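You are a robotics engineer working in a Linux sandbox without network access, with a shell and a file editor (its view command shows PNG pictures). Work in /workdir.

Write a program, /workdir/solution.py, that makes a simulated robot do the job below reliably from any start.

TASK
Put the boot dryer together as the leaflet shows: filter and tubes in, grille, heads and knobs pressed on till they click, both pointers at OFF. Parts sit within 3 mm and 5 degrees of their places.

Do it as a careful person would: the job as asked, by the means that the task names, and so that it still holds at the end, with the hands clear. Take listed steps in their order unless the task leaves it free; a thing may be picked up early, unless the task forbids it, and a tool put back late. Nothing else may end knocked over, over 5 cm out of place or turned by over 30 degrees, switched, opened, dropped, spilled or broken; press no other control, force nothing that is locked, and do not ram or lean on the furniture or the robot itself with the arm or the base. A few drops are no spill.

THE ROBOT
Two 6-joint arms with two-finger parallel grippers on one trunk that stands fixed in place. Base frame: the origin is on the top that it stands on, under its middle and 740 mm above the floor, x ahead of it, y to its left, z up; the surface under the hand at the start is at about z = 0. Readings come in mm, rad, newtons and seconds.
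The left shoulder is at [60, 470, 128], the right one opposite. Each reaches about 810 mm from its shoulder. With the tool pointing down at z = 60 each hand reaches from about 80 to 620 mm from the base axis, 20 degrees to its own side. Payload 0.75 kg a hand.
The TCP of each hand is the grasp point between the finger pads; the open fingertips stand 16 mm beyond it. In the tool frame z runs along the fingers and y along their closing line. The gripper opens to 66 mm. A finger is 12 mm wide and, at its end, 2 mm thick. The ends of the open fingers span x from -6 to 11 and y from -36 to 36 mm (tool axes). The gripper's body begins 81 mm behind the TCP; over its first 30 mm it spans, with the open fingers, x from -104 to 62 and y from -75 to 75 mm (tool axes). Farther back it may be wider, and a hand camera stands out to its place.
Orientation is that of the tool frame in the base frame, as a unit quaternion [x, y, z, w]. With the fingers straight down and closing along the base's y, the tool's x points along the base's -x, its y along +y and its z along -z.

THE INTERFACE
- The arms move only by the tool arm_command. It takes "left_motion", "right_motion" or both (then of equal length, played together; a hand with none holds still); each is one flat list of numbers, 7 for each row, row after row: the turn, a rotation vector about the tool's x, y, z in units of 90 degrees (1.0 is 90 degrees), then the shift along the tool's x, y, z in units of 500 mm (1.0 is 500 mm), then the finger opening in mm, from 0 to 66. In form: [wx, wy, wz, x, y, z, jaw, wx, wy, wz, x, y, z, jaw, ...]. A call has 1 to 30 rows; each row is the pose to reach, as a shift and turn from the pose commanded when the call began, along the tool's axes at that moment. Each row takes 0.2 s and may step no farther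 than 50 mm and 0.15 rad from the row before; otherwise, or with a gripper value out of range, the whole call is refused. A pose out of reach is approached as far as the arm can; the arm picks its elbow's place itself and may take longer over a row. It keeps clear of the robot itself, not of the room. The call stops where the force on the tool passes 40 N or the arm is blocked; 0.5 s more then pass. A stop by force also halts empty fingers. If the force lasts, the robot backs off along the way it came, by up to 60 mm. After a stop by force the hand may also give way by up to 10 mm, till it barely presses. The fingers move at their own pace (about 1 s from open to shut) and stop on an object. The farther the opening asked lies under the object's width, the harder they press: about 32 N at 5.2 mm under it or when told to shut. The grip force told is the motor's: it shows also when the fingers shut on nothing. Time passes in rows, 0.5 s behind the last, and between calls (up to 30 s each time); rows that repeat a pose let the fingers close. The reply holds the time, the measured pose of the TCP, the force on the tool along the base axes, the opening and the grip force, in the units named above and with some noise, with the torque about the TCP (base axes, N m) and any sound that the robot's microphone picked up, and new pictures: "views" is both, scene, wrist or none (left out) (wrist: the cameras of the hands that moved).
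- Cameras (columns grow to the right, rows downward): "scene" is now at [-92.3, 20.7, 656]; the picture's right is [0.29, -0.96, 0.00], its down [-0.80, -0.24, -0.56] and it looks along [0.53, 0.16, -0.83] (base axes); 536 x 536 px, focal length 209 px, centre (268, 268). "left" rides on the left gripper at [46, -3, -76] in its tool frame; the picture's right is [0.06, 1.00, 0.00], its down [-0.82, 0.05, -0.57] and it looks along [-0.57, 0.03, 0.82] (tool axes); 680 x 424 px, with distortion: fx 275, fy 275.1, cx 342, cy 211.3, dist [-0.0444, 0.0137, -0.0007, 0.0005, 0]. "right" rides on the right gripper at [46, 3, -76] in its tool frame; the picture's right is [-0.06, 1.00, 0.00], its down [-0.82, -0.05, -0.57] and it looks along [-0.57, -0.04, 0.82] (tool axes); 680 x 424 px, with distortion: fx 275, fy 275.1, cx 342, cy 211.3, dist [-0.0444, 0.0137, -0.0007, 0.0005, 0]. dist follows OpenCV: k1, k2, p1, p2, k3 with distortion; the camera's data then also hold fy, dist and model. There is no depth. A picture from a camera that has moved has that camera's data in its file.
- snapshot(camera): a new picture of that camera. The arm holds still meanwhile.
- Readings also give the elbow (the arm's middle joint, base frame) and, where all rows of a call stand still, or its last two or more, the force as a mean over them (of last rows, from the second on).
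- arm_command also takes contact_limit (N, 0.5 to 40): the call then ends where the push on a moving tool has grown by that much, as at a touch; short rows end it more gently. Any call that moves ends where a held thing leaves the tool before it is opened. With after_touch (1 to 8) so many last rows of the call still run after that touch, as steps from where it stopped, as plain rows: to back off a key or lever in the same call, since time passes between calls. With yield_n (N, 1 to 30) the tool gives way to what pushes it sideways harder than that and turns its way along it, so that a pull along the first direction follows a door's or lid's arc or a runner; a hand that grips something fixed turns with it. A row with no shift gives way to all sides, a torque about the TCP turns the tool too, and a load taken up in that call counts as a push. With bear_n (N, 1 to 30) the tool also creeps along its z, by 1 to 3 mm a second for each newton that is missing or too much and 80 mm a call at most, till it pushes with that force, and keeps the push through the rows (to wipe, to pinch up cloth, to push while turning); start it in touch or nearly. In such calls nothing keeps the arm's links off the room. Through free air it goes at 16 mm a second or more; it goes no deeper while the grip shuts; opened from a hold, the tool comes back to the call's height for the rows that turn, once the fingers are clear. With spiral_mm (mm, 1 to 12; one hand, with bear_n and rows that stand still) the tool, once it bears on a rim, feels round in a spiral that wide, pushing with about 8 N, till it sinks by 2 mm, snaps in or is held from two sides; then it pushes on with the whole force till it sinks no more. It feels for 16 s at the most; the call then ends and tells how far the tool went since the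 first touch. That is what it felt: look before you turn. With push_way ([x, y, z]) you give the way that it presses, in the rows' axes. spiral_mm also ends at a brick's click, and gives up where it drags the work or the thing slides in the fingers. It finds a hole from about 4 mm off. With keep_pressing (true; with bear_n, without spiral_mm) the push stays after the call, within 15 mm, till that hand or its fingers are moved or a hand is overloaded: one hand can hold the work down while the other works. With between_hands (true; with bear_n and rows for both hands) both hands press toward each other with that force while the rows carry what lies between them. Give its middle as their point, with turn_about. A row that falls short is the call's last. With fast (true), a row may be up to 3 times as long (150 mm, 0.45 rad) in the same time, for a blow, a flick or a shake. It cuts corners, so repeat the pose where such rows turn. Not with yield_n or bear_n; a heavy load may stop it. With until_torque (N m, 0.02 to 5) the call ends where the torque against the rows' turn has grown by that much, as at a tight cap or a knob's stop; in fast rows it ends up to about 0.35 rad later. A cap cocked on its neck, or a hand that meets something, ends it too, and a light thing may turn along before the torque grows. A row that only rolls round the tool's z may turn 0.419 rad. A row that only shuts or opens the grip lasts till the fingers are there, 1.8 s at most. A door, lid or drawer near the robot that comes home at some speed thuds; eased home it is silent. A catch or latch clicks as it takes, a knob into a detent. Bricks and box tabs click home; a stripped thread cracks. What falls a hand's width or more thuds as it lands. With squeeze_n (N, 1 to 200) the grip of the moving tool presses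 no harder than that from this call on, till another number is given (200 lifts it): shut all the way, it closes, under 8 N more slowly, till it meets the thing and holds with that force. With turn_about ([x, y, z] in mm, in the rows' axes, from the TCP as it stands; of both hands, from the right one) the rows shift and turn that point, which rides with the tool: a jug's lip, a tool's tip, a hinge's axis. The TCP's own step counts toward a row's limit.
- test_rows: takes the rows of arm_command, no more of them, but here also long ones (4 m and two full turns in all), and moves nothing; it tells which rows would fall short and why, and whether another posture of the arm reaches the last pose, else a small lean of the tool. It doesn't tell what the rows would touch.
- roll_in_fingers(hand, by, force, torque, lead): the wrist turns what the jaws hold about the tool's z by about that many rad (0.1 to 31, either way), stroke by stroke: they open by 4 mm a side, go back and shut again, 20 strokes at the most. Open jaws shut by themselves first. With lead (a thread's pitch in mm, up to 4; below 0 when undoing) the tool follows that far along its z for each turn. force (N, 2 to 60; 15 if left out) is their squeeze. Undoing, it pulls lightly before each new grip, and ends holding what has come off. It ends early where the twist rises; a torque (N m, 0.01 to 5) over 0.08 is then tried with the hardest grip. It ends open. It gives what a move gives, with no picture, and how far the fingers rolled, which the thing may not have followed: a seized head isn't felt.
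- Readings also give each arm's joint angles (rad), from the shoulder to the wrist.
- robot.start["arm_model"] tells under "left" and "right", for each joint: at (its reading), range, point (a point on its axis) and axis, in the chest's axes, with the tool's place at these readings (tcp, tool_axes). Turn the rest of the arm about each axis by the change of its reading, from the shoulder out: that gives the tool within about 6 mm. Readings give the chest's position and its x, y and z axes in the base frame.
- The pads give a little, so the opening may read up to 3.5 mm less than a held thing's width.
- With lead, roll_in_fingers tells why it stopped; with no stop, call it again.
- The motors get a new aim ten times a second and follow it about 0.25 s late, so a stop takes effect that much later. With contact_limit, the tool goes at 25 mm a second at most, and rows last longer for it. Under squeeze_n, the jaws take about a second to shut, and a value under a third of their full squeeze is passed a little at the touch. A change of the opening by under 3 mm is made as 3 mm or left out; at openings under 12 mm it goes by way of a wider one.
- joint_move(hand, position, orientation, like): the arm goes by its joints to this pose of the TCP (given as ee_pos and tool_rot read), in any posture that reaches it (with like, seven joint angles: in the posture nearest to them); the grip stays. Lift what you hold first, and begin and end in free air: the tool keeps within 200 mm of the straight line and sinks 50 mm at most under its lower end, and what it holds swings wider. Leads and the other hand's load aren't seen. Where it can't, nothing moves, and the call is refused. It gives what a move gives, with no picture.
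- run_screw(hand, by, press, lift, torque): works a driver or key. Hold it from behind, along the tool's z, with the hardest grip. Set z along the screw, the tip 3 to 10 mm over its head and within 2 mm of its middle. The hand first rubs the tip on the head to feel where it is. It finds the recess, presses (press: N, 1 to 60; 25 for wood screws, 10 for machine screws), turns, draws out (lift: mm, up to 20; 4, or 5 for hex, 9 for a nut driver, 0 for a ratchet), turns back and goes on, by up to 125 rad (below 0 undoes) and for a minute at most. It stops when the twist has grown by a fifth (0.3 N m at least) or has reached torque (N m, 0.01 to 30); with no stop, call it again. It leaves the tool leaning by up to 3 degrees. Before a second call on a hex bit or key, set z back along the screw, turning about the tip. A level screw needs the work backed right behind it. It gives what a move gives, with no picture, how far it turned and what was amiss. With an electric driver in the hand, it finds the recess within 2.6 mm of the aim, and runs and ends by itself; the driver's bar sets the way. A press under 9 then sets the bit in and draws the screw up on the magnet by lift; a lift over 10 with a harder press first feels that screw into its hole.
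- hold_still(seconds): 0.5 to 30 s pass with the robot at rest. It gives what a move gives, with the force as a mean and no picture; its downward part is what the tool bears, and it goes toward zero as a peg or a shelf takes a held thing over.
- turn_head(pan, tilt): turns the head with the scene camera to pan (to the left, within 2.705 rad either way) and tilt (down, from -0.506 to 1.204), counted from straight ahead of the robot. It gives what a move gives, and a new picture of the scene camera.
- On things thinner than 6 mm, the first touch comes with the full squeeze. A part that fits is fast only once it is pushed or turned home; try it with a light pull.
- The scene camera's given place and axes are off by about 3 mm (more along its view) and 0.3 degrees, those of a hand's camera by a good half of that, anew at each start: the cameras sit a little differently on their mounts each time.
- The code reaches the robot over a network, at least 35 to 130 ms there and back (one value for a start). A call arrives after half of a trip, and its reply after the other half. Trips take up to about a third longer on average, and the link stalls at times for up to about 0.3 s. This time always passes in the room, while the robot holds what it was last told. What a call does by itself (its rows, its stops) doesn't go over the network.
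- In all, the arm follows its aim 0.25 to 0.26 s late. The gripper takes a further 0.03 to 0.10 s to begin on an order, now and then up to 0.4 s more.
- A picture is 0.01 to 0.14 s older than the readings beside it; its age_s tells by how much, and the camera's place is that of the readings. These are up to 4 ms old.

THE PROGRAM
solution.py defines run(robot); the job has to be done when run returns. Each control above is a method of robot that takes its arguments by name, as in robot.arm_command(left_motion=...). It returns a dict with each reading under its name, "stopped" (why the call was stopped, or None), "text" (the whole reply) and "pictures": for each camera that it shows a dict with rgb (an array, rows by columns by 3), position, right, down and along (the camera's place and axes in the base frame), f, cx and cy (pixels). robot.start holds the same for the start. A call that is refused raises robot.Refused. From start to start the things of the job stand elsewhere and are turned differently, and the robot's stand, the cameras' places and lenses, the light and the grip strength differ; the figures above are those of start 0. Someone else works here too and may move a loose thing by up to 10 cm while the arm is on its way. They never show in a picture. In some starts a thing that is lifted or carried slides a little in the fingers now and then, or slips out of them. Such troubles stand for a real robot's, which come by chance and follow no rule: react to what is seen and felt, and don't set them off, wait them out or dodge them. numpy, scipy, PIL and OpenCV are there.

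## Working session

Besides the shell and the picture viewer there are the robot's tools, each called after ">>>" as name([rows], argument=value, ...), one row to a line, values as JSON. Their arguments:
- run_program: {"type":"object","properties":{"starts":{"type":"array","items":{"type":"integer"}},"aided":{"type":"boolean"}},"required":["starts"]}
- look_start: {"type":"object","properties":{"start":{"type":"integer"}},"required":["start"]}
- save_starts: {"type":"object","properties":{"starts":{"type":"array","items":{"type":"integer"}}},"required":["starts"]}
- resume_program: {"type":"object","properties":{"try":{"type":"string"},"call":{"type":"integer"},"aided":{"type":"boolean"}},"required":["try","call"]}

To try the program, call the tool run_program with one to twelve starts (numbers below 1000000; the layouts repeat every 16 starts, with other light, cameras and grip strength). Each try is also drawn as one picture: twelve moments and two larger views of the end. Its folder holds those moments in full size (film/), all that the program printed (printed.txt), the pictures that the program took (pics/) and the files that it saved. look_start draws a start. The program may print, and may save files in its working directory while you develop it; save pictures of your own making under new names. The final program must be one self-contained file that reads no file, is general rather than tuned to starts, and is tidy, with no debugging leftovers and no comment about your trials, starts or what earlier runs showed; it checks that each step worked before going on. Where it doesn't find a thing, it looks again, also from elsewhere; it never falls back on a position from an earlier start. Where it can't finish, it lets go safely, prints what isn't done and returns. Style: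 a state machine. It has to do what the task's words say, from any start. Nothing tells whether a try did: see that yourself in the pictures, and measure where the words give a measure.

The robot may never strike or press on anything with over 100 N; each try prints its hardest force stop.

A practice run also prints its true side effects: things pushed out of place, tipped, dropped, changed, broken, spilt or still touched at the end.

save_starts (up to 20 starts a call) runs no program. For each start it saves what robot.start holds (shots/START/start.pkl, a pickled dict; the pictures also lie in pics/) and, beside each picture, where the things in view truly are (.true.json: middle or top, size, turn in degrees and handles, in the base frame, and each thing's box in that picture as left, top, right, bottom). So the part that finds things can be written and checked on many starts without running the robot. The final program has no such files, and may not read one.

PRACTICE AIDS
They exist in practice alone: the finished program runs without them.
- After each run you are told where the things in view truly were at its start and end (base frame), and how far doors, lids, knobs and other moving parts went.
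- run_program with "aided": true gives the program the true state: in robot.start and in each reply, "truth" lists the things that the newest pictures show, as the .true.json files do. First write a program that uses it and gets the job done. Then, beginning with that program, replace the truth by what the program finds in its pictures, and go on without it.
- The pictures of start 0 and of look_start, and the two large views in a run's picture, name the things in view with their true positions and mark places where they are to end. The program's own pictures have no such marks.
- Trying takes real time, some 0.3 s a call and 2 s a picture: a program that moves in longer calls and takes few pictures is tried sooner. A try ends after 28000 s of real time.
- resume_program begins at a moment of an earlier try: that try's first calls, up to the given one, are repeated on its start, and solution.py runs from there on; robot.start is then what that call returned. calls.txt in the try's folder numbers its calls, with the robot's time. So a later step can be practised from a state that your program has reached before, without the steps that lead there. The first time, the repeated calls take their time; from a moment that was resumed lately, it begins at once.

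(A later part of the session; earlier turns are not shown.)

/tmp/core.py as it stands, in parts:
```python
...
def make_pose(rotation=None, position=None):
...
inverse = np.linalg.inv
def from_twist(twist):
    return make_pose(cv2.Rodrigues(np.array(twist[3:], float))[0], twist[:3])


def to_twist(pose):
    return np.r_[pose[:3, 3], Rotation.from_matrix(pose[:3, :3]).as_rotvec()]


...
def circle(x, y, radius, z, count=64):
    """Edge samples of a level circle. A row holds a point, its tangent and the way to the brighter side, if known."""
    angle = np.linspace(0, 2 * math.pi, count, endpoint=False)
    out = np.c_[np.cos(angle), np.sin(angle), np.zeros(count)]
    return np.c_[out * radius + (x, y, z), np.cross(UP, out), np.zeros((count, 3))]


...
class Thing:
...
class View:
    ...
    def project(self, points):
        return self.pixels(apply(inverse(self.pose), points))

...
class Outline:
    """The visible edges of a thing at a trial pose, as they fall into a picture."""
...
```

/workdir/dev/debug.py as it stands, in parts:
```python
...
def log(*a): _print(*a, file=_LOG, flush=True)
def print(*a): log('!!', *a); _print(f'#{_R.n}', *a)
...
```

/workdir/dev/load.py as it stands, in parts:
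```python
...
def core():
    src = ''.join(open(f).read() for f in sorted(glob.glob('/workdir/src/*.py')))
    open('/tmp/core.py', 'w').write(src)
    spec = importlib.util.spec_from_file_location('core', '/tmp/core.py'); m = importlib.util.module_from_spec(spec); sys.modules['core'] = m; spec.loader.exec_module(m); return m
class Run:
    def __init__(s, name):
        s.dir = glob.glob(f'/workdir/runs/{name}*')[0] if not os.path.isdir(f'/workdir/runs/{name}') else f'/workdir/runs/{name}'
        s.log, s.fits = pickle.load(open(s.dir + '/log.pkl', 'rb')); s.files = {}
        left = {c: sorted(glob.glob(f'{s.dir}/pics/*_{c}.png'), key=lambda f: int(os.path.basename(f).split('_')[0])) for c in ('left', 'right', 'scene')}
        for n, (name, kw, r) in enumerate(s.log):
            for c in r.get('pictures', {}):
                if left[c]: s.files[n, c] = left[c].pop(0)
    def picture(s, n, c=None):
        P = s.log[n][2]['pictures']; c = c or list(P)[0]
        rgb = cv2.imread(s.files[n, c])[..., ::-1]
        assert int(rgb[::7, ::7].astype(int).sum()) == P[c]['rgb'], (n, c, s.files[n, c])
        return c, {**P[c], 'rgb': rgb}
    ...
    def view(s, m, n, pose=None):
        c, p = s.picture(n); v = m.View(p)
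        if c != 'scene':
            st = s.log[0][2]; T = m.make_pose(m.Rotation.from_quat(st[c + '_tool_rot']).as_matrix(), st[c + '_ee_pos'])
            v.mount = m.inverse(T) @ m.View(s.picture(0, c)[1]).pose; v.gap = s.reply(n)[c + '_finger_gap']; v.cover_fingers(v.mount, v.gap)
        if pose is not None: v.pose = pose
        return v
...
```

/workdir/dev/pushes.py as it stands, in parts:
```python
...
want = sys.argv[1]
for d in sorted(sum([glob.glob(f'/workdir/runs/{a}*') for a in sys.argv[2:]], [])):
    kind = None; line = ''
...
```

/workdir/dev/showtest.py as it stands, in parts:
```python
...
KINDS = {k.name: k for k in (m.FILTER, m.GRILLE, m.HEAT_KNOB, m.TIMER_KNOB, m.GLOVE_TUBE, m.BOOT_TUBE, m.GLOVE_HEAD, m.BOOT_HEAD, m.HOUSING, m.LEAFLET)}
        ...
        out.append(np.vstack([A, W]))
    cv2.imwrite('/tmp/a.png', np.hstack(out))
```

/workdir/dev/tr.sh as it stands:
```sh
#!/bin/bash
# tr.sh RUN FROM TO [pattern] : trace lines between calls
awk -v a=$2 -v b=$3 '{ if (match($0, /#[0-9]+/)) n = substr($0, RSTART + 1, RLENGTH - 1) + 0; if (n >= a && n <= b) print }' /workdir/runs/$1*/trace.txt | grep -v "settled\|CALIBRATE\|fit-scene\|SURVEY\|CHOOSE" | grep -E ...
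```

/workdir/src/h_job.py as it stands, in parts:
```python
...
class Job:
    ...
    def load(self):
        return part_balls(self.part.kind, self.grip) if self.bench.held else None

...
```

```bash
cd /workdir && dev/tr.sh 015_start30 448 470 | grep -v "fit glove" | cut -c1-175 | head -40; dev/tr.sh 015_start30 602 625 | cut -c1-200 | head -30; python3 - <<'E'
import sys; sys.path.insert(0,'/workdir/dev')
from load import *
R = Run('015_start30')
for n in (621, 623): r = R.log[n][2]; print(n, r['left_ee_pos'], r['left_tool_rot'], r['left_joint angles'], r['left_contact_force'], r['left_elbow'], r['right_ee_pos'])
print([(o['name'], o['centre']) for o in R.log[622][2]['truth'] if o['centre'][2] > 80])
E
```

```text
#449 PRESS
 #450 push 0 h=20.0 off [ 0.3 -0.1] F [ 2.9 -2.5 3. ] gap 29.2
 #451 push 0 h=16.1 off [-0.1 -0.1] F [ 3.3 -1.9 2.4] gap 29.2
 #452 push 0 h=13.1 off [-0.3 0.3] F [ 3.5 -2.9 2.7] gap 29.2
 #453 push 0 h=10.6 off [-0.6 0.3] F [ 1.8 -2.5 2.6] gap 29.2
 #454 push 0 h=8.8 off [-0.4 0.3] F [ 1.7 -1.7 1.9] gap 29.2
 #455 push 0 h=7.2 off [-0.7 0.2] F [ 3. -2.3 3.1] gap 29.2
 #456 push 0 h=6.3 off [-0.5 0.3] F [ 3.1 -2.4 3.1] gap 29.2
 #457 push 0 h=5.6 off [-0.6 0.4] F [ 2.1 -2.3 3. ] gap 29.2
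 #458 push 4 h=4.7 off [-1.1 0.7] F [ 2.8 -2.8 2.3] gap 29.2
 #459 push 3 h=4.4 off [-1.2 0.8] F [ 1.8 -3. 1.5] gap 29.2
 #460 push 6 h=1.6 off [-2.9 1.4] F [ 4. -4.9 6.6] gap 29.2
 #461 push 3 h=1.5 off [-2.9 1.4] F [ 1.8 -3.4 8.6] gap 29.2
#465 VERIFY
 #466 fit dryer base: m=0.38 n=221 s=0.22 d=[-2.3 -0.8 -1.3] [-0. 0.4 -0.3]
 lost glove tube@[398.1 262.5 120.9] lean 0 yaw -60.7
!! verify: the glove tube doesn't sit in its place
#466 RECOVER
 #602 search ['glove tube'] 1.15 
 glove tube@[166.8 431.2 81.5] lean 79 yaw -98.2 r=1.20 truth [193.0, 473.0, 16.0] yaw 175.0 tilt 90
#602 APPROACH left glove tube@[166.8 431.2 81.5] lean 79 yaw -98.2 tilt 20 aside=False
 #603 t=1222.2 arm_command {} | left hand out of reach, approached as far as the arm can: row 13 (row 13: joint 5 at its end (1 is at the shoulder); short by 11.0 mm and 0.07 rad)
 #604 fit glove tube: m=0.33 n=184 s=0.15 d=[-6.7 -7.4 1.2] [-6.6 8.3 -0. ]
 lost glove tube@[166.8 431.2 81.5] lean 79 yaw -98.2
!! approach: the glove tube isn't where it was
#604 RECOVER
 #610 t=1235.7 arm_command {} | left hand out of reach, approached as far as the arm can: row 3 (row 3: joint 5 at its end (1 is at the shoulder); short by 7.0 mm and 0.035 rad)
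#611 SEARCH
 #615 fit dryer base: m=0.80 n=320 s=0.48 d=[ 0.4 -1.3 0.6] [-0.2 -0.1 0. ]
 #617 fit dryer base: none
 #619 t=1264.3 arm_command {} | left hand out of reach, approached as far as the arm can: row 15 (row 15: the arm is stretched; short by 17.0 mm and 0.017 rad)
 #620 fit dryer base: none
 #622 fit dryer base: none
 #623 t=1271.9 arm_command {} | stops so far: 1, the hardest at 68 N / stopped in row 19 (left hand): the force on the tool passed its limit at 68 N (the readings are from after the stop); t
!! search: the left arm was stopped: stopped in row 19 (left hand): the force on the tool passed its limit at 68 N (the readings are from after the stop); the commanded pose is now the measu
#623 RECOVER
 #624 t=1273.0 arm_command {} | stops so far: 1, the hardest at 68 N
 #625 t=1273.8 arm_command {} | stops so far: 1, the hardest at 68 N
621 [266.5, 849.5, 303.5] [0.763, 0.279, 0.537, 0.227] [-1.527, 0.115, 0.0, 1.63, 1.251, 1.52, 2.152] [0.6, 6.4, 0.4] [64.0, 564.0, 418.9] [290.6, -519.4, 349.7]
623 [147.8, 903.4, 46.4] [0.569, 0.594, 0.415, 0.389] [-1.799, 0.639, 0.0, 1.738, 1.197, 1.428, 2.32] [0.1, 0.8, 5.6] [8.0, 691.1, 333.1] [290.6, -519.4, 349.7]
[('boot tube', [113.0, -18.0, 83.0]), ('boot tube', [449.0, 338.0, 83.0]), ('glove tube', [382.0, 189.0, 82.0])]
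```

```bash
cd /workdir && cat > /tmp/a.py <<'E'
import sys; sys.path.insert(0,'/workdir/dev')
from load import *
m = core()
R = Run('015_start30')
for n in range(461, 468):
    r = R.log[n][2]; print(n, R.log[n][0], r.get('clock'), r.get('left_finger_gap'), [(o['name'][:6], o['centre'], o['tilt']) for o in r['truth'] if o['name'] in ('glove tube', 'dryer base')], [l for l in r['text'].split('\n') if 'heard' in l])
pose = lambda r, s: m.make_pose(m.Rotation.from_quat(r[s + '_tool_rot']).as_matrix(), r[s + '_ee_pos'])
for name, s, lo, hi in (('015_start30', 'left', 600, 624), ('015_start27', 'right', 381, 392)):
  R = Run(name); C = pose(R.log[0][2], s)
  for n, (call, kw, r) in enumerate(R.log):
    if s + '_motion' in kw:
        row = np.array(kw[s + '_motion']).reshape(-1, 7)[-1]; C = C @ m.from_twist(np.r_[row[3:6] * 500, row[:3] * np.pi / 2])
        if 'now the measured one' in r['text']: C = pose(r, s)
        d = m.to_twist(m.inverse(C) @ pose(r, s))
        if lo <= n <= hi: print(n, len(kw[s + '_motion']) // 7, d[:3].round(), np.degrees(d[3:]).round(), np.array(r[s + '_joint angles']), [l for l in r['text'].split('\n') if 'reach' in l])
E
python3 /tmp/a.py | cut -c1-420
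```

```text
461 arm_command 876.6 29.2 [('dryer ', [382.0, 138.0, 44.0], 0), ('glove ', [391.0, 263.0, 122.0], 3), ('glove ', [263.0, 312.0, 16.0], 90)] []
462 arm_command 878.9 29.2 [('dryer ', [377.0, 141.0, 44.0], 0), ('glove ', [375.0, 275.0, 155.0], 5), ('glove ', [263.0, 312.0, 16.0], 90)] []
463 arm_command 880.3 66.0 [('dryer ', [377.0, 141.0, 44.0], 0), ('glove ', [383.0, 189.0, 82.0], 90), ('glove ', [263.0, 312.0, 16.0], 90)] []
464 arm_command 882.1 66.0 [('dryer ', [377.0, 141.0, 44.0], 0), ('glove ', [382.0, 189.0, 82.0], 90), ('glove ', [263.0, 312.0, 16.0], 90)] []
465 arm_command 883.0 66.0 [('dryer ', [377.0, 141.0, 44.0], 0), ('glove ', [382.0, 189.0, 82.0], 90), ('glove ', [263.0, 312.0, 16.0], 90)] []
466 snapshot None None [('dryer ', [377.0, 141.0, 44.0], 0), ('glove ', [382.0, 189.0, 82.0], 90), ('glove ', [263.0, 312.0, 16.0], 90)] []
467 arm_command 885.2 66.0 [('dryer ', [377.0, 141.0, 44.0], 0), ('glove ', [382.0, 189.0, 82.0], 90), ('glove ', [263.0, 312.0, 16.0], 90)] []
601 2 [-3. 25. 29.] [ 23.  26. -56.] [-0.58 -0.13  0.    1.5   0.44  2.19  0.62] []
603 24 [115. 222. -28.] [ 95. -32. -47.] [0.09 0.32 0.   1.35 0.61 2.19 0.19] ['left hand out of reach, approached as far as the arm can: row 13 (row 13: joint 5 at its end (1 is at the shoulder); short by 11.0 mm and 0.07 rad)']
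605 30 [112. 202. -16.] [ 95. -31. -47.] [-1.18 -0.11  0.    2.28  1.14  1.89  0.37] []
606 3 [113. 223. -28.] [ 94. -31. -47.] [-1.26 -0.13  0.    2.31  1.17  1.87  0.41] []
607 1 [113. 223. -28.] [ 94. -31. -47.] [-1.26 -0.13  0.    2.31  1.17  1.87  0.41] []
608 5 [125. 189.  75.] [ 99. -21. -45.] [-1.52 -0.14  0.    2.4   0.95  2.03  0.34] []
609 5 [111. 204.  50.] [ 96. -15. -53.] [-1.57 -0.29  0.    2.21  1.05  2.19  0.69] []
610 11 [95. 66. 52.] [  82.   19. -100.] [-1.6  -0.38  0.    2.17  0.99  2.19  0.72] ['left hand out of reach, approached as far as the arm can: row 3 (row 3: joint 5 at its end (1 is at the shoulder); short by 7.0 mm and 0.035 rad)']
613 30 [ 260. -138. -133.] [-67. -80. -79.] [-1.22 -0.13  0.    1.8   1.5   1.87 -1.18] []
614 15 [  23. -442.  -97.] [-97.   5. -88.] [-1.01  0.2   0.    1.08  1.4   1.98 -2.01] []
616 21 [ 20. -61.  16.] [ -9. -90. -93.] [-1.51 -0.46  0.    2.25  1.11  2.16 -1.05] []
618 30 [-210.  423. -185.] [  57.  -13. -116.] [-1.55 -0.1   0.    1.77  1.13  1.51  1.58] []
619 27 [-872. -126. -607.] [ 70.  47. -91.] [-1.1   0.73  0.    0.29  1.19  1.41  2.73] ['left hand out of reach, approached as far as the arm can: row 15 (row 15: the arm is stretched; short by 17.0 mm and 0.017 rad)']
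621 11 [-668.  -76. -294.] [ 56.  50. -99.] [-1.53  0.12  0.    1.63  1.25  1.52  2.15] []
623 30 [ 0. -0.  0.] [-0.  0. -0.] [-1.8   0.64  0.    1.74  1.2   1.43  2.32] []
624 2 [-2. -2.  2.] [ 0. -1. -0.] [-1.8   0.64  0.    1.74  1.19  1.43  2.32] []
381 2 [-1. -2. -4.] [-0. -0.  0.] [1.38 0.29 0.   1.89 0.4  0.66 2.04] []
382 3 [-2. -0. -4.] [-0. -0.  0.] [1.39 0.33 0.   1.88 0.41 0.62 2.04] []
383 2 [-2.  1. -8.] [-1. -1.  0.] [1.4  0.35 0.   1.88 0.42 0.61 2.03] ["right hand out of reach, approached as far as the arm can: row 1 (row 1: the arm would meet the robot's body; short by 4.0 mm and 0.0 rad)"]
384 2 [ -2.   1. -11.] [-1. -1.  0.] [1.4  0.35 0.   1.88 0.42 0.61 2.03] ["right hand out of reach, approached as far as the arm can: row 1 (row 1: the arm would meet the robot's body; short by 4.0 mm and 0.0 rad)"]
385 2 [ -2.   2. -15.] [-1. -1.  0.] [1.4  0.35 0.   1.88 0.42 0.61 2.03] ["right hand out of reach, approached as far as the arm can: row 1 (row 1: the arm would meet the robot's body; short by 4.0 mm and 0.0 rad)"]
386 1 [ -0.   2. -14.] [-1. -0. -0.] [1.4  0.35 0.   1.88 0.44 0.61 2.01] []
387 4 [-7.  0. -4.] [ 0. -2.  0.] [1.4  0.28 0.   1.82 0.37 0.73 2.1 ] []
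389 30 [-15.  -7. -10.] [ 0. -1.  0.] [ 1.18  0.15  0.    1.81 -1.38  0.55  1.54] []
390 4 [-17.  -8.  -9.] [ 1. -1.  0.] [ 1.18  0.27  0.    1.91 -1.71  0.53  1.93] []
392 6 [-14.  -8.  -6.] [ 0. -1.  0.] [ 1.29  0.48  0.    1.65 -1.43  0.96  1.91] []
```

```bash
cd /workdir && cat > dev/sync.py <<'E'
import sys; sys.path.insert(0,'/workdir/dev')
from load import *
m = core()
pose = lambda r, s: m.make_pose(m.Rotation.from_quat(r[s + '_tool_rot']).as_matrix(), r[s + '_ee_pos'])
for d in sorted(sum([glob.glob(f'/workdir/runs/{a}*') for a in sys.argv[1:]], [])):
  log = pickle.load(open(d + '/log.pkl', 'rb'))[0]; shown = 0
  for s in ('left', 'right'):
    for n, (call, kw, r) in enumerate(log):
      if s + '_motion' in kw:
        L = [l for l in r['text'].split('\n') if 'reach' in l or 'went' in l]
        if L and shown < 5: shown += 1; print(os.path.basename(d), n, len(kw[s + '_motion']) // 7, np.array(r[s + '_joint angles']), L[0][-210:].replace('hand out of reach, approached as far as the arm can', ''))
E
python3 dev/sync.py 014 015 | cut -c1-330
```

```text
014_start18 291 3 [ 0.98  0.67  0.    1.05 -0.18  0.71  0.17] the left tool went since the first touch: [-1.1, -0.3, -0.9]
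015_start27 383 2 [1.4  0.35 0.   1.88 0.42 0.61 2.03] right : row 1 (row 1: the arm would meet the robot's body; short by 4.0 mm and 0.0 rad)
015_start27 384 2 [1.4  0.35 0.   1.88 0.42 0.61 2.03] right : row 1 (row 1: the arm would meet the robot's body; short by 4.0 mm and 0.0 rad)
015_start27 385 2 [1.4  0.35 0.   1.88 0.42 0.61 2.03] right : row 1 (row 1: the arm would meet the robot's body; short by 4.0 mm and 0.0 rad)
015_start27 406 3 [ 1.01  0.25  0.    1.96 -1.67  0.01  1.64] right : row 1 (row 1: the arm can't take that pose from this posture; short by 11.0 mm and 0.052 rad)
015_start27 407 4 [ 1.    0.25  0.    1.96 -1.7   0.01  1.67] right : row 1 (row 1: the arm can't take that pose from this posture; short by 13.0 mm and 0.052 rad)
015_start28 113 3 [ 0.89  0.37  0.    1.52 -0.06  1.09  0.17] the left tool went since the first touch: [2.7, 1.2, 0.1]
015_start28 176 3 [ 0.89  0.37  0.    1.52 -0.03  1.09  0.04] the left tool went since the first touch: [1.1, -0.7, -0.1]
015_start28 238 3 [ 0.9   0.4   0.    1.48 -0.05  1.14  0.17] the left tool went since the first touch: [2.1, -0.5, 0.0]
015_start28 294 3 [ 0.9   0.39  0.    1.49 -0.05  1.13  0.18] the left tool went since the first touch: [2.4, -1.8, -0.1]
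015_start30 231 2 [ 1.47  0.54  0.    1.47  0.08  1.   -0.34] left : row 1 (row 1: the arm would meet the robot's body; short by 6.0 mm and 0.0 rad)
015_start30 232 2 [ 1.47  0.54  0.    1.47  0.08  1.   -0.34] left : row 1 (row 1: the arm would meet the robot's body; short by 6.0 mm and 0.017 rad)
015_start30 233 2 [ 1.47  0.54  0.    1.47  0.08  1.   -0.34] left : row 1 (row 1: the arm would meet the robot's body; short by 5.0 mm and 0.017 rad)
015_start30 411 22 [1.02 0.64 0.   0.23 0.01 1.8  2.21] left : row 18 (row 18: the arm is stretched; short by 20.0 mm and 0.052 rad)
015_start30 415 25 [-0.14 -0.2   0.    1.14 -0.08  2.19 -0.27] left : row 24 (row 24: joint 5 at its end (1 is at the shoulder); short by 5.0 mm and 0.035 rad)
```

```bash
cd /workdir && cat > dev/crop.py <<'E'
import sys; sys.path.insert(0,'/workdir/dev')
from showtest import *
# crop.py RUN:call ... : crops round the last fitted part of that call, raw (top) 
out = []
for a in sys.argv[1:]:
    name, n = a.split(':'); R = Run(name); n = int(n)
    f = [f for f in R.fits if f[0] == n and f[1] != 'dryer base'][-1]
    v = R.view(m, n, f[4]); k = KINDS[f[1]]; P = f[2] @ m.from_twist(f[6]['twist']) if f[6] else f[2]
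    c = v.project((P @ k.middle)[:3, 3]); r = int(275 / np.linalg.norm((P @ k.middle)[:3, 3] - v.pose[:3, 3]) * (max(k.radius, k.height / 2) * 1.6 + 6))
    img = cv2.getRectSubPix(np.ascontiguousarray(R.picture(n)[1]['rgb'][..., ::-1]), (2 * r, 2 * r), tuple(map(float, c))); s = 300 / (2 * r)
    img = cv2.resize(img, (300, 300), interpolation=cv2.INTER_CUBIC)
    if os.environ.get('O'):
        for p in m.Outline(v, m.Thing(k, P), P).pixels: cv2.circle(img, tuple(((p - c + r) * s).astype(int)), 1, (0, 255, 0), -1)
    cv2.putText(img, a[-11:], (3, 14), 0, 0.45, (0, 255, 255)); out.append(img)
W = min(5, len(out)); out += [out[0] * 0] * (-len(out) % W)
cv2.imwrite('/tmp/a.png', np.vstack([np.hstack(out[i:i + W]) for i in range(0, len(out), W)]))
E
grep -h "fit air filter\|fit filter grille" runs/015_start29/trace.txt | head -12 | cut -c1-60 | tr '\n' ' '; python3 dev/crop.py 015_start27:94 015_start27:203 015_start27:378 015_start27:394 015_start29:224 015_start29:66 015_start29:91 015_start30:181 015_start28:342 015_start28:392
```

```text
   #21 fit air filter: m=0.82 n=173 s=0.38 d=[ 2.6 -4.6 -0.6    #23 fit air filter: m=0.87 n=173 s=0.43 d=[ 0.4  0.1 -0.2    #29 fit air filter: m=0.92 n=98 s=0.40 d=[ 2.   0.3 -0.3]    #29 fit air filter: m=0.92 n=97 s=0.41 d=[ 2.   0.4 -0.4]    #67 fit air filter: m=0.62 n=136 s=0.33 d=[ 1.1 -1.3  0.2    #69 fit air filter: m=0.60 n=136 s=0.30 d=[-0.3 -0.5 -0.4    #76 fit air filter: m=0.71 n=94 s=0.38 d=[0.3 0.6 0.5] [     #76 fit air filter: m=0.70 n=94 s=0.38 d=[0.3 0.6 0.5] [     #78 fit air filter: m=0.81 n=95 s=0.39 d=[-0.5  0.  -0.2]    #78 fit air filter: m=0.81 n=95 s=0.40 d=[-0.6 -0.  -0.2]    #92 fit air filter: m=0.63 n=112 s=0.34 d=[-0.3 -1.2 -3.4    #94 fit air filter: m=0.77 n=108 s=0.39 d=[-0.3 -0.1  0.1 Traceback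 (most recent call last):
  File "/workdir/dev/crop.py", line 7, in <module>
    f = [f for f in R.fits if f[0] == n and f[1] != 'dryer base'][-1]
        ~~~~~~~~~~~~~~~~~~~~~~~~~~~~~~~~~~~~~~~~~~~~~~~~~~~~~~~~~^^^^
IndexError: list index out of range
```

View /tmp/a.png

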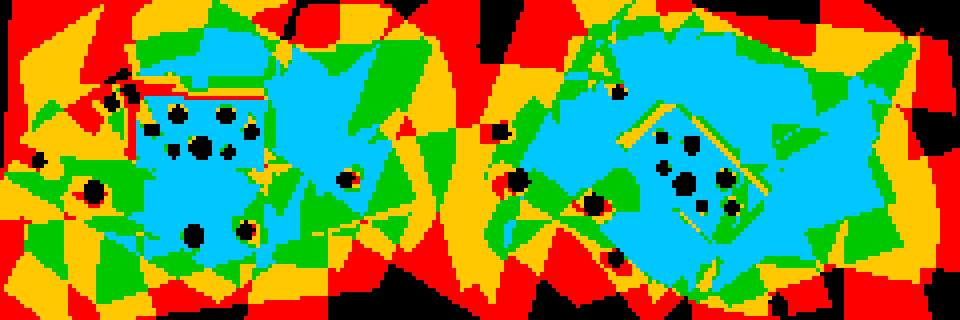

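```bash
cd /workdir && sed -i "s/    f = \[f for f in R.fits if f\[0\] == n and f\[1\] != 'dryer base'\]\[-1\]/    n = min(f[0] for f in R.fits if f[0] >= n and f[1] != 'dryer base'); a = f'{name}:{n}'; f = [f for f in R.fits if f[0] == n and f[1] != 'dryer base'][-1]/" dev/crop.py && python3 dev/crop.py 015_start27:94 015_start27:203 015_start27:378 015_start27:394 015_start29:224 015_start29:66 015_start29:91 015_start30:181 015_start28:342 015_start28:392
```

```text
(no output)
```

View /tmp/a.png

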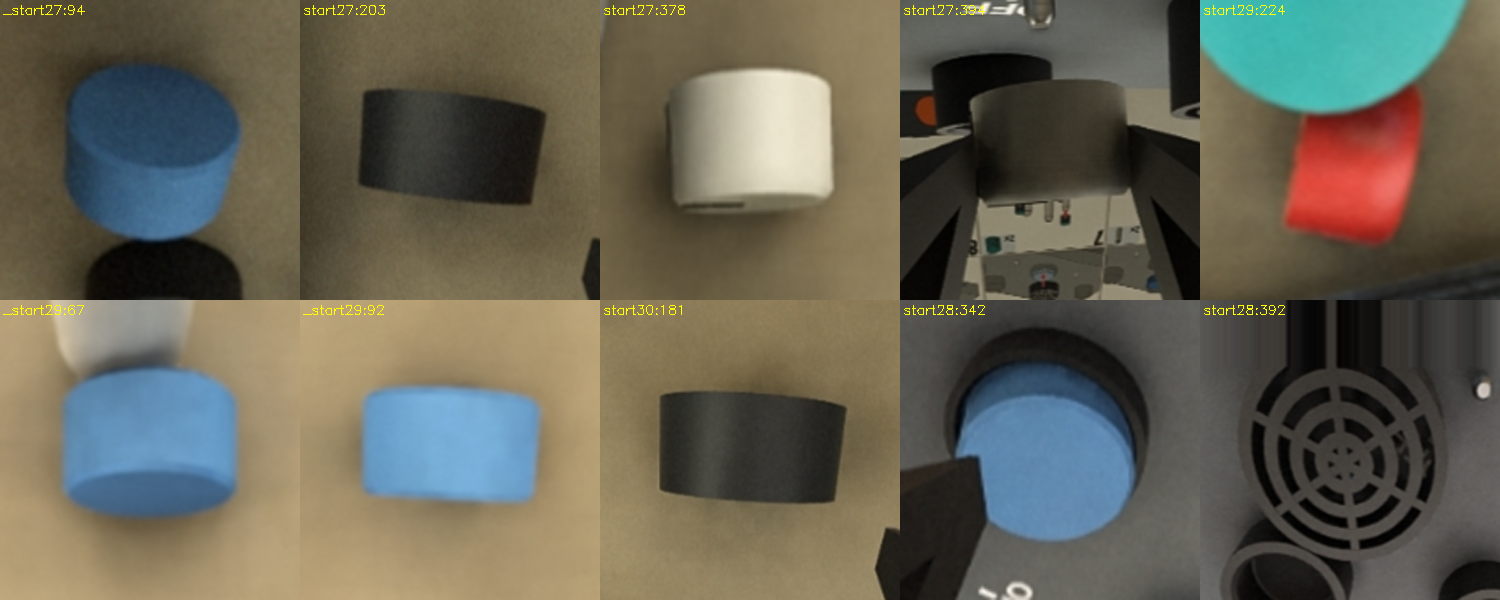

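```bash
cd /workdir; wc -l src/*.py; ls runs | tail -8
```

```text
  156 src/a_geometry.py
  137 src/b_shapes.py
  219 src/c_vision.py
  271 src/d_finding.py
  217 src/e_arm.py
  247 src/f_plan.py
  155 src/g_bench.py
  507 src/h_job.py
 1909 total
014_start21
014_start24
014_start25
014_start26
015_start27
015_start28
015_start29
015_start30
```

```bash
cd /workdir; cat src/a_geometry.py src/b_shapes.py
```

```text
"""Puts the boot dryer together in the leaflet's order, guided by the head camera and the two hand cameras.

Lengths are in mm and angles in rad. A pose is a 4x4 matrix; a twist is a shift followed by a rotation vector.
"""
import copy
import itertools
import math
from dataclasses import dataclass

import cv2
import numpy as np
from scipy.spatial.transform import Rotation

DEG = math.pi / 180
UP = np.array([0.0, 0.0, 1.0])


# ---------------------------------------------------------------- poses

def make_pose(rotation=None, position=None):
    pose = np.eye(4)
    if rotation is not None:
        pose[:3, :3] = rotation
    if position is not None:
        pose[:3, 3] = position
    return pose


def shift(x=0.0, y=0.0, z=0.0):
    return make_pose(position=(x, y, z))


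def spin(axis, angle):
    """Poses that turn about the axis 0, 1 or 2; the angle may be an array."""
    angle = np.asarray(angle, float)
    pose = np.broadcast_to(np.eye(4), angle.shape + (4, 4)).copy()
    i, j = (axis + 1) % 3, (axis + 2) % 3
    pose[..., i, i] = pose[..., j, j] = np.cos(angle)
    pose[..., j, i] = np.sin(angle)
    pose[..., i, j] = -np.sin(angle)
    return pose


inverse = np.linalg.inv


def from_twist(twist):
    return make_pose(cv2.Rodrigues(np.array(twist[3:], float))[0], twist[:3])


def to_twist(pose):
    return np.r_[pose[:3, 3], Rotation.from_matrix(pose[:3, :3]).as_rotvec()]


def apply(pose, points):
    return np.asarray(points) @ pose[:3, :3].T + pose[:3, 3]


def moved(pose, offset):
    result = pose.copy()
    result[..., :3, 3] += offset
    return result


def blend(start, end, share):
    return start @ from_twist(to_twist(inverse(start) @ end) * share)


def unit(vectors):
    return vectors / np.maximum(np.linalg.norm(vectors, axis=-1, keepdims=True), 1e-9)


def wrap(angle):
    return (angle + math.pi) % (2 * math.pi) - math.pi


def heading(pose):
    return math.atan2(pose[1, 0], pose[0, 0])


def lean(pose):
    return math.acos(min(1.0, max(-1.0, pose[2, 2])))


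def grid(*axes):
    return np.stack(np.meshgrid(*axes, indexing="ij"), -1).reshape(-1, len(axes)).astype(float)


def spread(*sigmas):
    return np.diag(np.square(sigmas))


def carried_over(covariance, frame):
    """The covariance of a twist, given in a frame, as it reads in the frame's parent."""
    adjoint = np.kron(np.eye(2), frame[:3, :3])
    adjoint[:3, 3:] = np.cross(frame[:3, 3], frame[:3, :3].T).T
    return adjoint @ covariance @ adjoint.T


# ---------------------------------------------------------------- arm kinematics

class Kinematics:
    """One six-joint arm. Every method also takes stacks of joint vectors or poses."""

    LOW = np.array([-2.9, -1.65, 0.48, -2.3, 0.3, -2.85])
    HIGH = np.array([2.9, 1.13, 2.8, 2.3, 2.08, 2.85])

    def __init__(self, model, chest):
        points = np.array(model["point"]) + chest
        self.shoulder = points[1]
        self.sense = float(np.sign(model["axis"][0][2]))
        upper = points[3] - points[1]
        self.upper = np.linalg.norm(upper)
        self.fore = np.linalg.norm(points[5] - points[3])
        self.hand = np.linalg.norm(np.array(model["tcp"]) + chest - points[5])
        waist = self.sense * model["at"][0]
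        self.crank = math.atan2(upper @ (math.cos(waist), math.sin(waist), 0), upper[2]) - model["at"][1]

    def frames(self, q):
        """The frames at the elbow, the wrist and the tool."""
        q = np.asarray(q)
        elbow = (shift(*self.shoulder) @ spin(2, self.sense * q[..., 0]) @ spin(1, q[..., 1] + self.crank)
                 @ shift(z=self.upper) @ spin(1, q[..., 2] - self.crank))
        wrist = elbow @ shift(z=self.fore) @ spin(2, self.sense * q[..., 3]) @ spin(1, q[..., 4])
        return elbow, wrist, wrist @ shift(z=self.hand) @ spin(2, self.sense * q[..., 5])

    def forward(self, q):
        return self.frames(q)[2]

    def solve(self, pose):
        """The joint angles for a tool pose; out of reach, the elbow comes out straight."""
        reach = pose[..., :3, 3] - self.hand * pose[..., :3, 2] - self.shoulder
        cosine = ((reach ** 2).sum(-1) - self.upper ** 2 - self.fore ** 2) / (2 * self.upper * self.fore)
        bend = np.arccos(np.clip(cosine, -1, 1))
        waist = np.arctan2(reach[..., 1], reach[..., 0])
        pitch = (np.arctan2(np.hypot(reach[..., 0], reach[..., 1]), reach[..., 2])
                 - np.arctan2(self.fore * np.sin(bend), self.upper + self.fore * np.cos(bend)))
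        rest = spin(1, -pitch - bend) @ spin(2, -waist) @ pose
        return np.stack([self.sense * waist, pitch - self.crank, bend + self.crank,
                         self.sense * np.arctan2(rest[..., 1, 2], rest[..., 0, 2]),
                         np.arccos(np.clip(rest[..., 2, 2], -1, 1)),
                         self.sense * np.arctan2(rest[..., 2, 1], -rest[..., 2, 0])], -1)

    def margin(self, q):
        """How far the joints are from the limits that the plans keep to."""
        return np.minimum(q - self.LOW, self.HIGH - q).min(-1)

    def gravity(self, q):
        """The relative load of the arm's weight on the shoulder, the elbow and the first two wrist joints."""
        elbow, wrist, tool = self.frames(q)
        hand = np.cross(tool[:3, 2], -UP)
        at_elbow = np.cross(wrist[:3, 3] - elbow[:3, 3], -UP) @ elbow[:3, 1] / self.fore
        at_shoulder = np.hypot(*(wrist[:2, 3] - self.shoulder[:2])) / 400
        return np.array([at_shoulder, at_elbow, self.sense * hand @ elbow[:3, 2], hand @ wrist[:3, 1]])


# ---------------------------------------------------------------- the things of the job

@dataclass(frozen=True)
class Kind:
    """A round part. Its profile lists the corners (radius, z) of its outer wall from the bottom up.

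    The grips are heights for the fingertips. A part that sinks deeper than they can follow is let go proud of its seat.
    """
    name: str
    colour: str
    profile: tuple
    grips: tuple
    bore: float = 0.0
    clicks: bool = False
    pointer: bool = False
    proud: float = 0.0

    @property
    def radius(self):
        return max(radius for radius, _ in self.profile)

    @property
    def height(self):
        return self.profile[-1][1]

    @property
    def solids(self):
        """The upright cylinders (x, y, radius, bottom, top) that fill the part."""
        return [(0.0, 0.0, min(below, above), bottom, top)
                for (below, bottom), (above, top) in zip(self.profile, self.profile[1:]) if top > bottom]

    @property
    def middle(self):
        return shift(z=self.height / 2)

    @property
    def flip(self):
        """The turn that sets the part on its head."""
        return shift(z=self.height) @ spin(0, math.pi)

    def edges(self, eye):
        pieces = [circle(0, 0, radius, z) for radius, z in self.profile]
        pieces += [flanks(*solid, eye) for solid in self.solids]
        if self.bore:
            pieces.append(circle(0, 0, self.bore, self.height))
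        return np.vstack(pieces)


def circle(x, y, radius, z, count=64):
    """Edge samples of a level circle. A row holds a point, its tangent and the way to the brighter side, if known."""
    angle = np.linspace(0, 2 * math.pi, count, endpoint=False)
    out = np.c_[np.cos(angle), np.sin(angle), np.zeros(count)]
    return np.c_[out * radius + (x, y, z), np.cross(UP, out), np.zeros((count, 3))]


def flanks(x, y, radius, bottom, top, eye, dark=False):
    """Edge samples of the two lines that outline an upright cylinder from the eye."""
    bearing = math.atan2(eye[1] - y, eye[0] - x)
    opening = math.acos(min(1.0, radius / max(math.hypot(eye[0] - x, eye[1] - y), 1e-6)))
    heights = np.arange(bottom + 2, top - 1, 2.0 if top - bottom < 60 else 3.0) if opening > 0.5 else []
    rows = []
    for angle in (bearing - opening, bearing + opening):
        c, s = math.cos(angle), math.sin(angle)
        rows += [(x + radius * c, y + radius * s, z, 0, 0, 1, c * dark, s * dark, 0) for z in heights]
    return np.reshape(rows, (-1, 9))


KNOB = ((16, 0), (16, 19.3), (14.8, 20.5))
FILTER = Kind("air filter", "blue", ((21, 0), (21, 20.5), (19.6, 22)), (8,), proud=6)
GRILLE = Kind("filter grille", "black", ((29, 0), (29, 27)), (7,), clicks=True)
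HEAT_KNOB = Kind("heat knob", "red", KNOB, (5,), clicks=True, pointer=True)
TIMER_KNOB = Kind("timer knob", "white", KNOB, (5,), clicks=True, pointer=True)
GLOVE_TUBE = Kind("glove tube", "white",
                  ((12.8, 0), (12.8, 20.5), (15.5, 20.5), (15.5, 94.4), (11.5, 94.4), (11.5, 108.5), (10.3, 110)),
                  (50, 68), bore=9)
BOOT_TUBE = Kind("boot tube", "white",
                 ((17.3, 0), (17.3, 20.5), (20, 20.5), (20, 149.2), (16, 149.2), (16, 163.5), (14.8, 165)),
                 (100, 122), bore=13.6)
GLOVE_HEAD = Kind("glove head", "teal", ((21, 0), (21, 46)), (14,), clicks=True)
BOOT_HEAD = Kind("boot head", "orange", ((27, 0), (27, 50)), (16,), clicks=True)


class Housing:
    """The dryer's base. Its x runs to the right and its y to the back, where the pointers' OFF lies."""
    name = "dryer base"
    LOW, HIGH = np.array([-160.0, -90.0, 0.0]), np.array([160.0, 86.0, 66.0])
    DECK = 66.0
    COLLARS = ((-60, 43, 22.5, 18.5, 88), (60, 43, 22.5, 18.5, 88), (-124, 3, 18, 14, 88), (124, 3, 18, 14, 88),
               (0, -38, 25, 22.5, 78))
    SHAFTS = [(-68, -48, 3, 66, 81), (68, -48, 3, 66, 81)]
    solids = [(x, y, outer, 66.0, top) for x, y, outer, _, top in COLLARS]

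    def hides(self, points, eye):
        """Which of the points lie in the box or behind it."""
        with np.errstate(divide="ignore", invalid="ignore"):
            ends = np.sort([(self.LOW - points) / (eye - points), (self.HIGH - points) / (eye - points)], 0)
        return np.maximum(ends[0].max(-1), 0.02) <= np.minimum(ends[1].min(-1), 1)

    def edges(self, eye):
        pieces = []
        for x, y, outer, inner, top in self.COLLARS:
            rim, foot, mouth = circle(x, y, outer, top, 48), circle(x, y, outer, self.DECK, 48), \
                circle(x, y, inner, top, 48)
            out = np.cross(rim[:, 3:6], UP)
            rim[:, 6:], foot[:, 6:], mouth[:, 6:] = UP, -UP, out
            near = (unit(eye - rim[:, :3]) * out).sum(1) > 0.12
            dark_inside = ((unit(eye - mouth[:, :3]) * out).sum(1) < -0.12) | (top > 80)
            pieces += [rim[near], foot[near], mouth[dark_inside], flanks(x, y, outer, self.DECK, top, eye, dark=True)]
        return np.vstack(pieces)


class Leaflet:
    """The leaflet's stand: a sheet that leans back along y from its lower edge, with props behind it."""
    name = "leaflet"
    HALF_WIDTH, DEPTH, HEIGHT, SLANT = 210.0, 193.0, 265.0, 30 * DEG
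    solids = []

    def sheet(self, across, up):
        """Points of the sheet, by their distances from its middle line and from its lower edge."""
        return np.array([(x, way * math.sin(self.SLANT), way * math.cos(self.SLANT)) for x in across for way in up])

    def distance(self, points):
        half = np.array([self.HALF_WIDTH, self.DEPTH / 2, self.HEIGHT / 2])
        before = points[..., 2] * math.sin(self.SLANT) - points[..., 1] * math.cos(self.SLANT)
        return np.maximum(before, box_distance(np.abs(points - half * (0, 1, 1)) - half))


HOUSING, LEAFLET = Housing(), Leaflet()


@dataclass(eq=False)
class Thing:
    kind: object
    pose: np.ndarray
    aimed: bool = False
```

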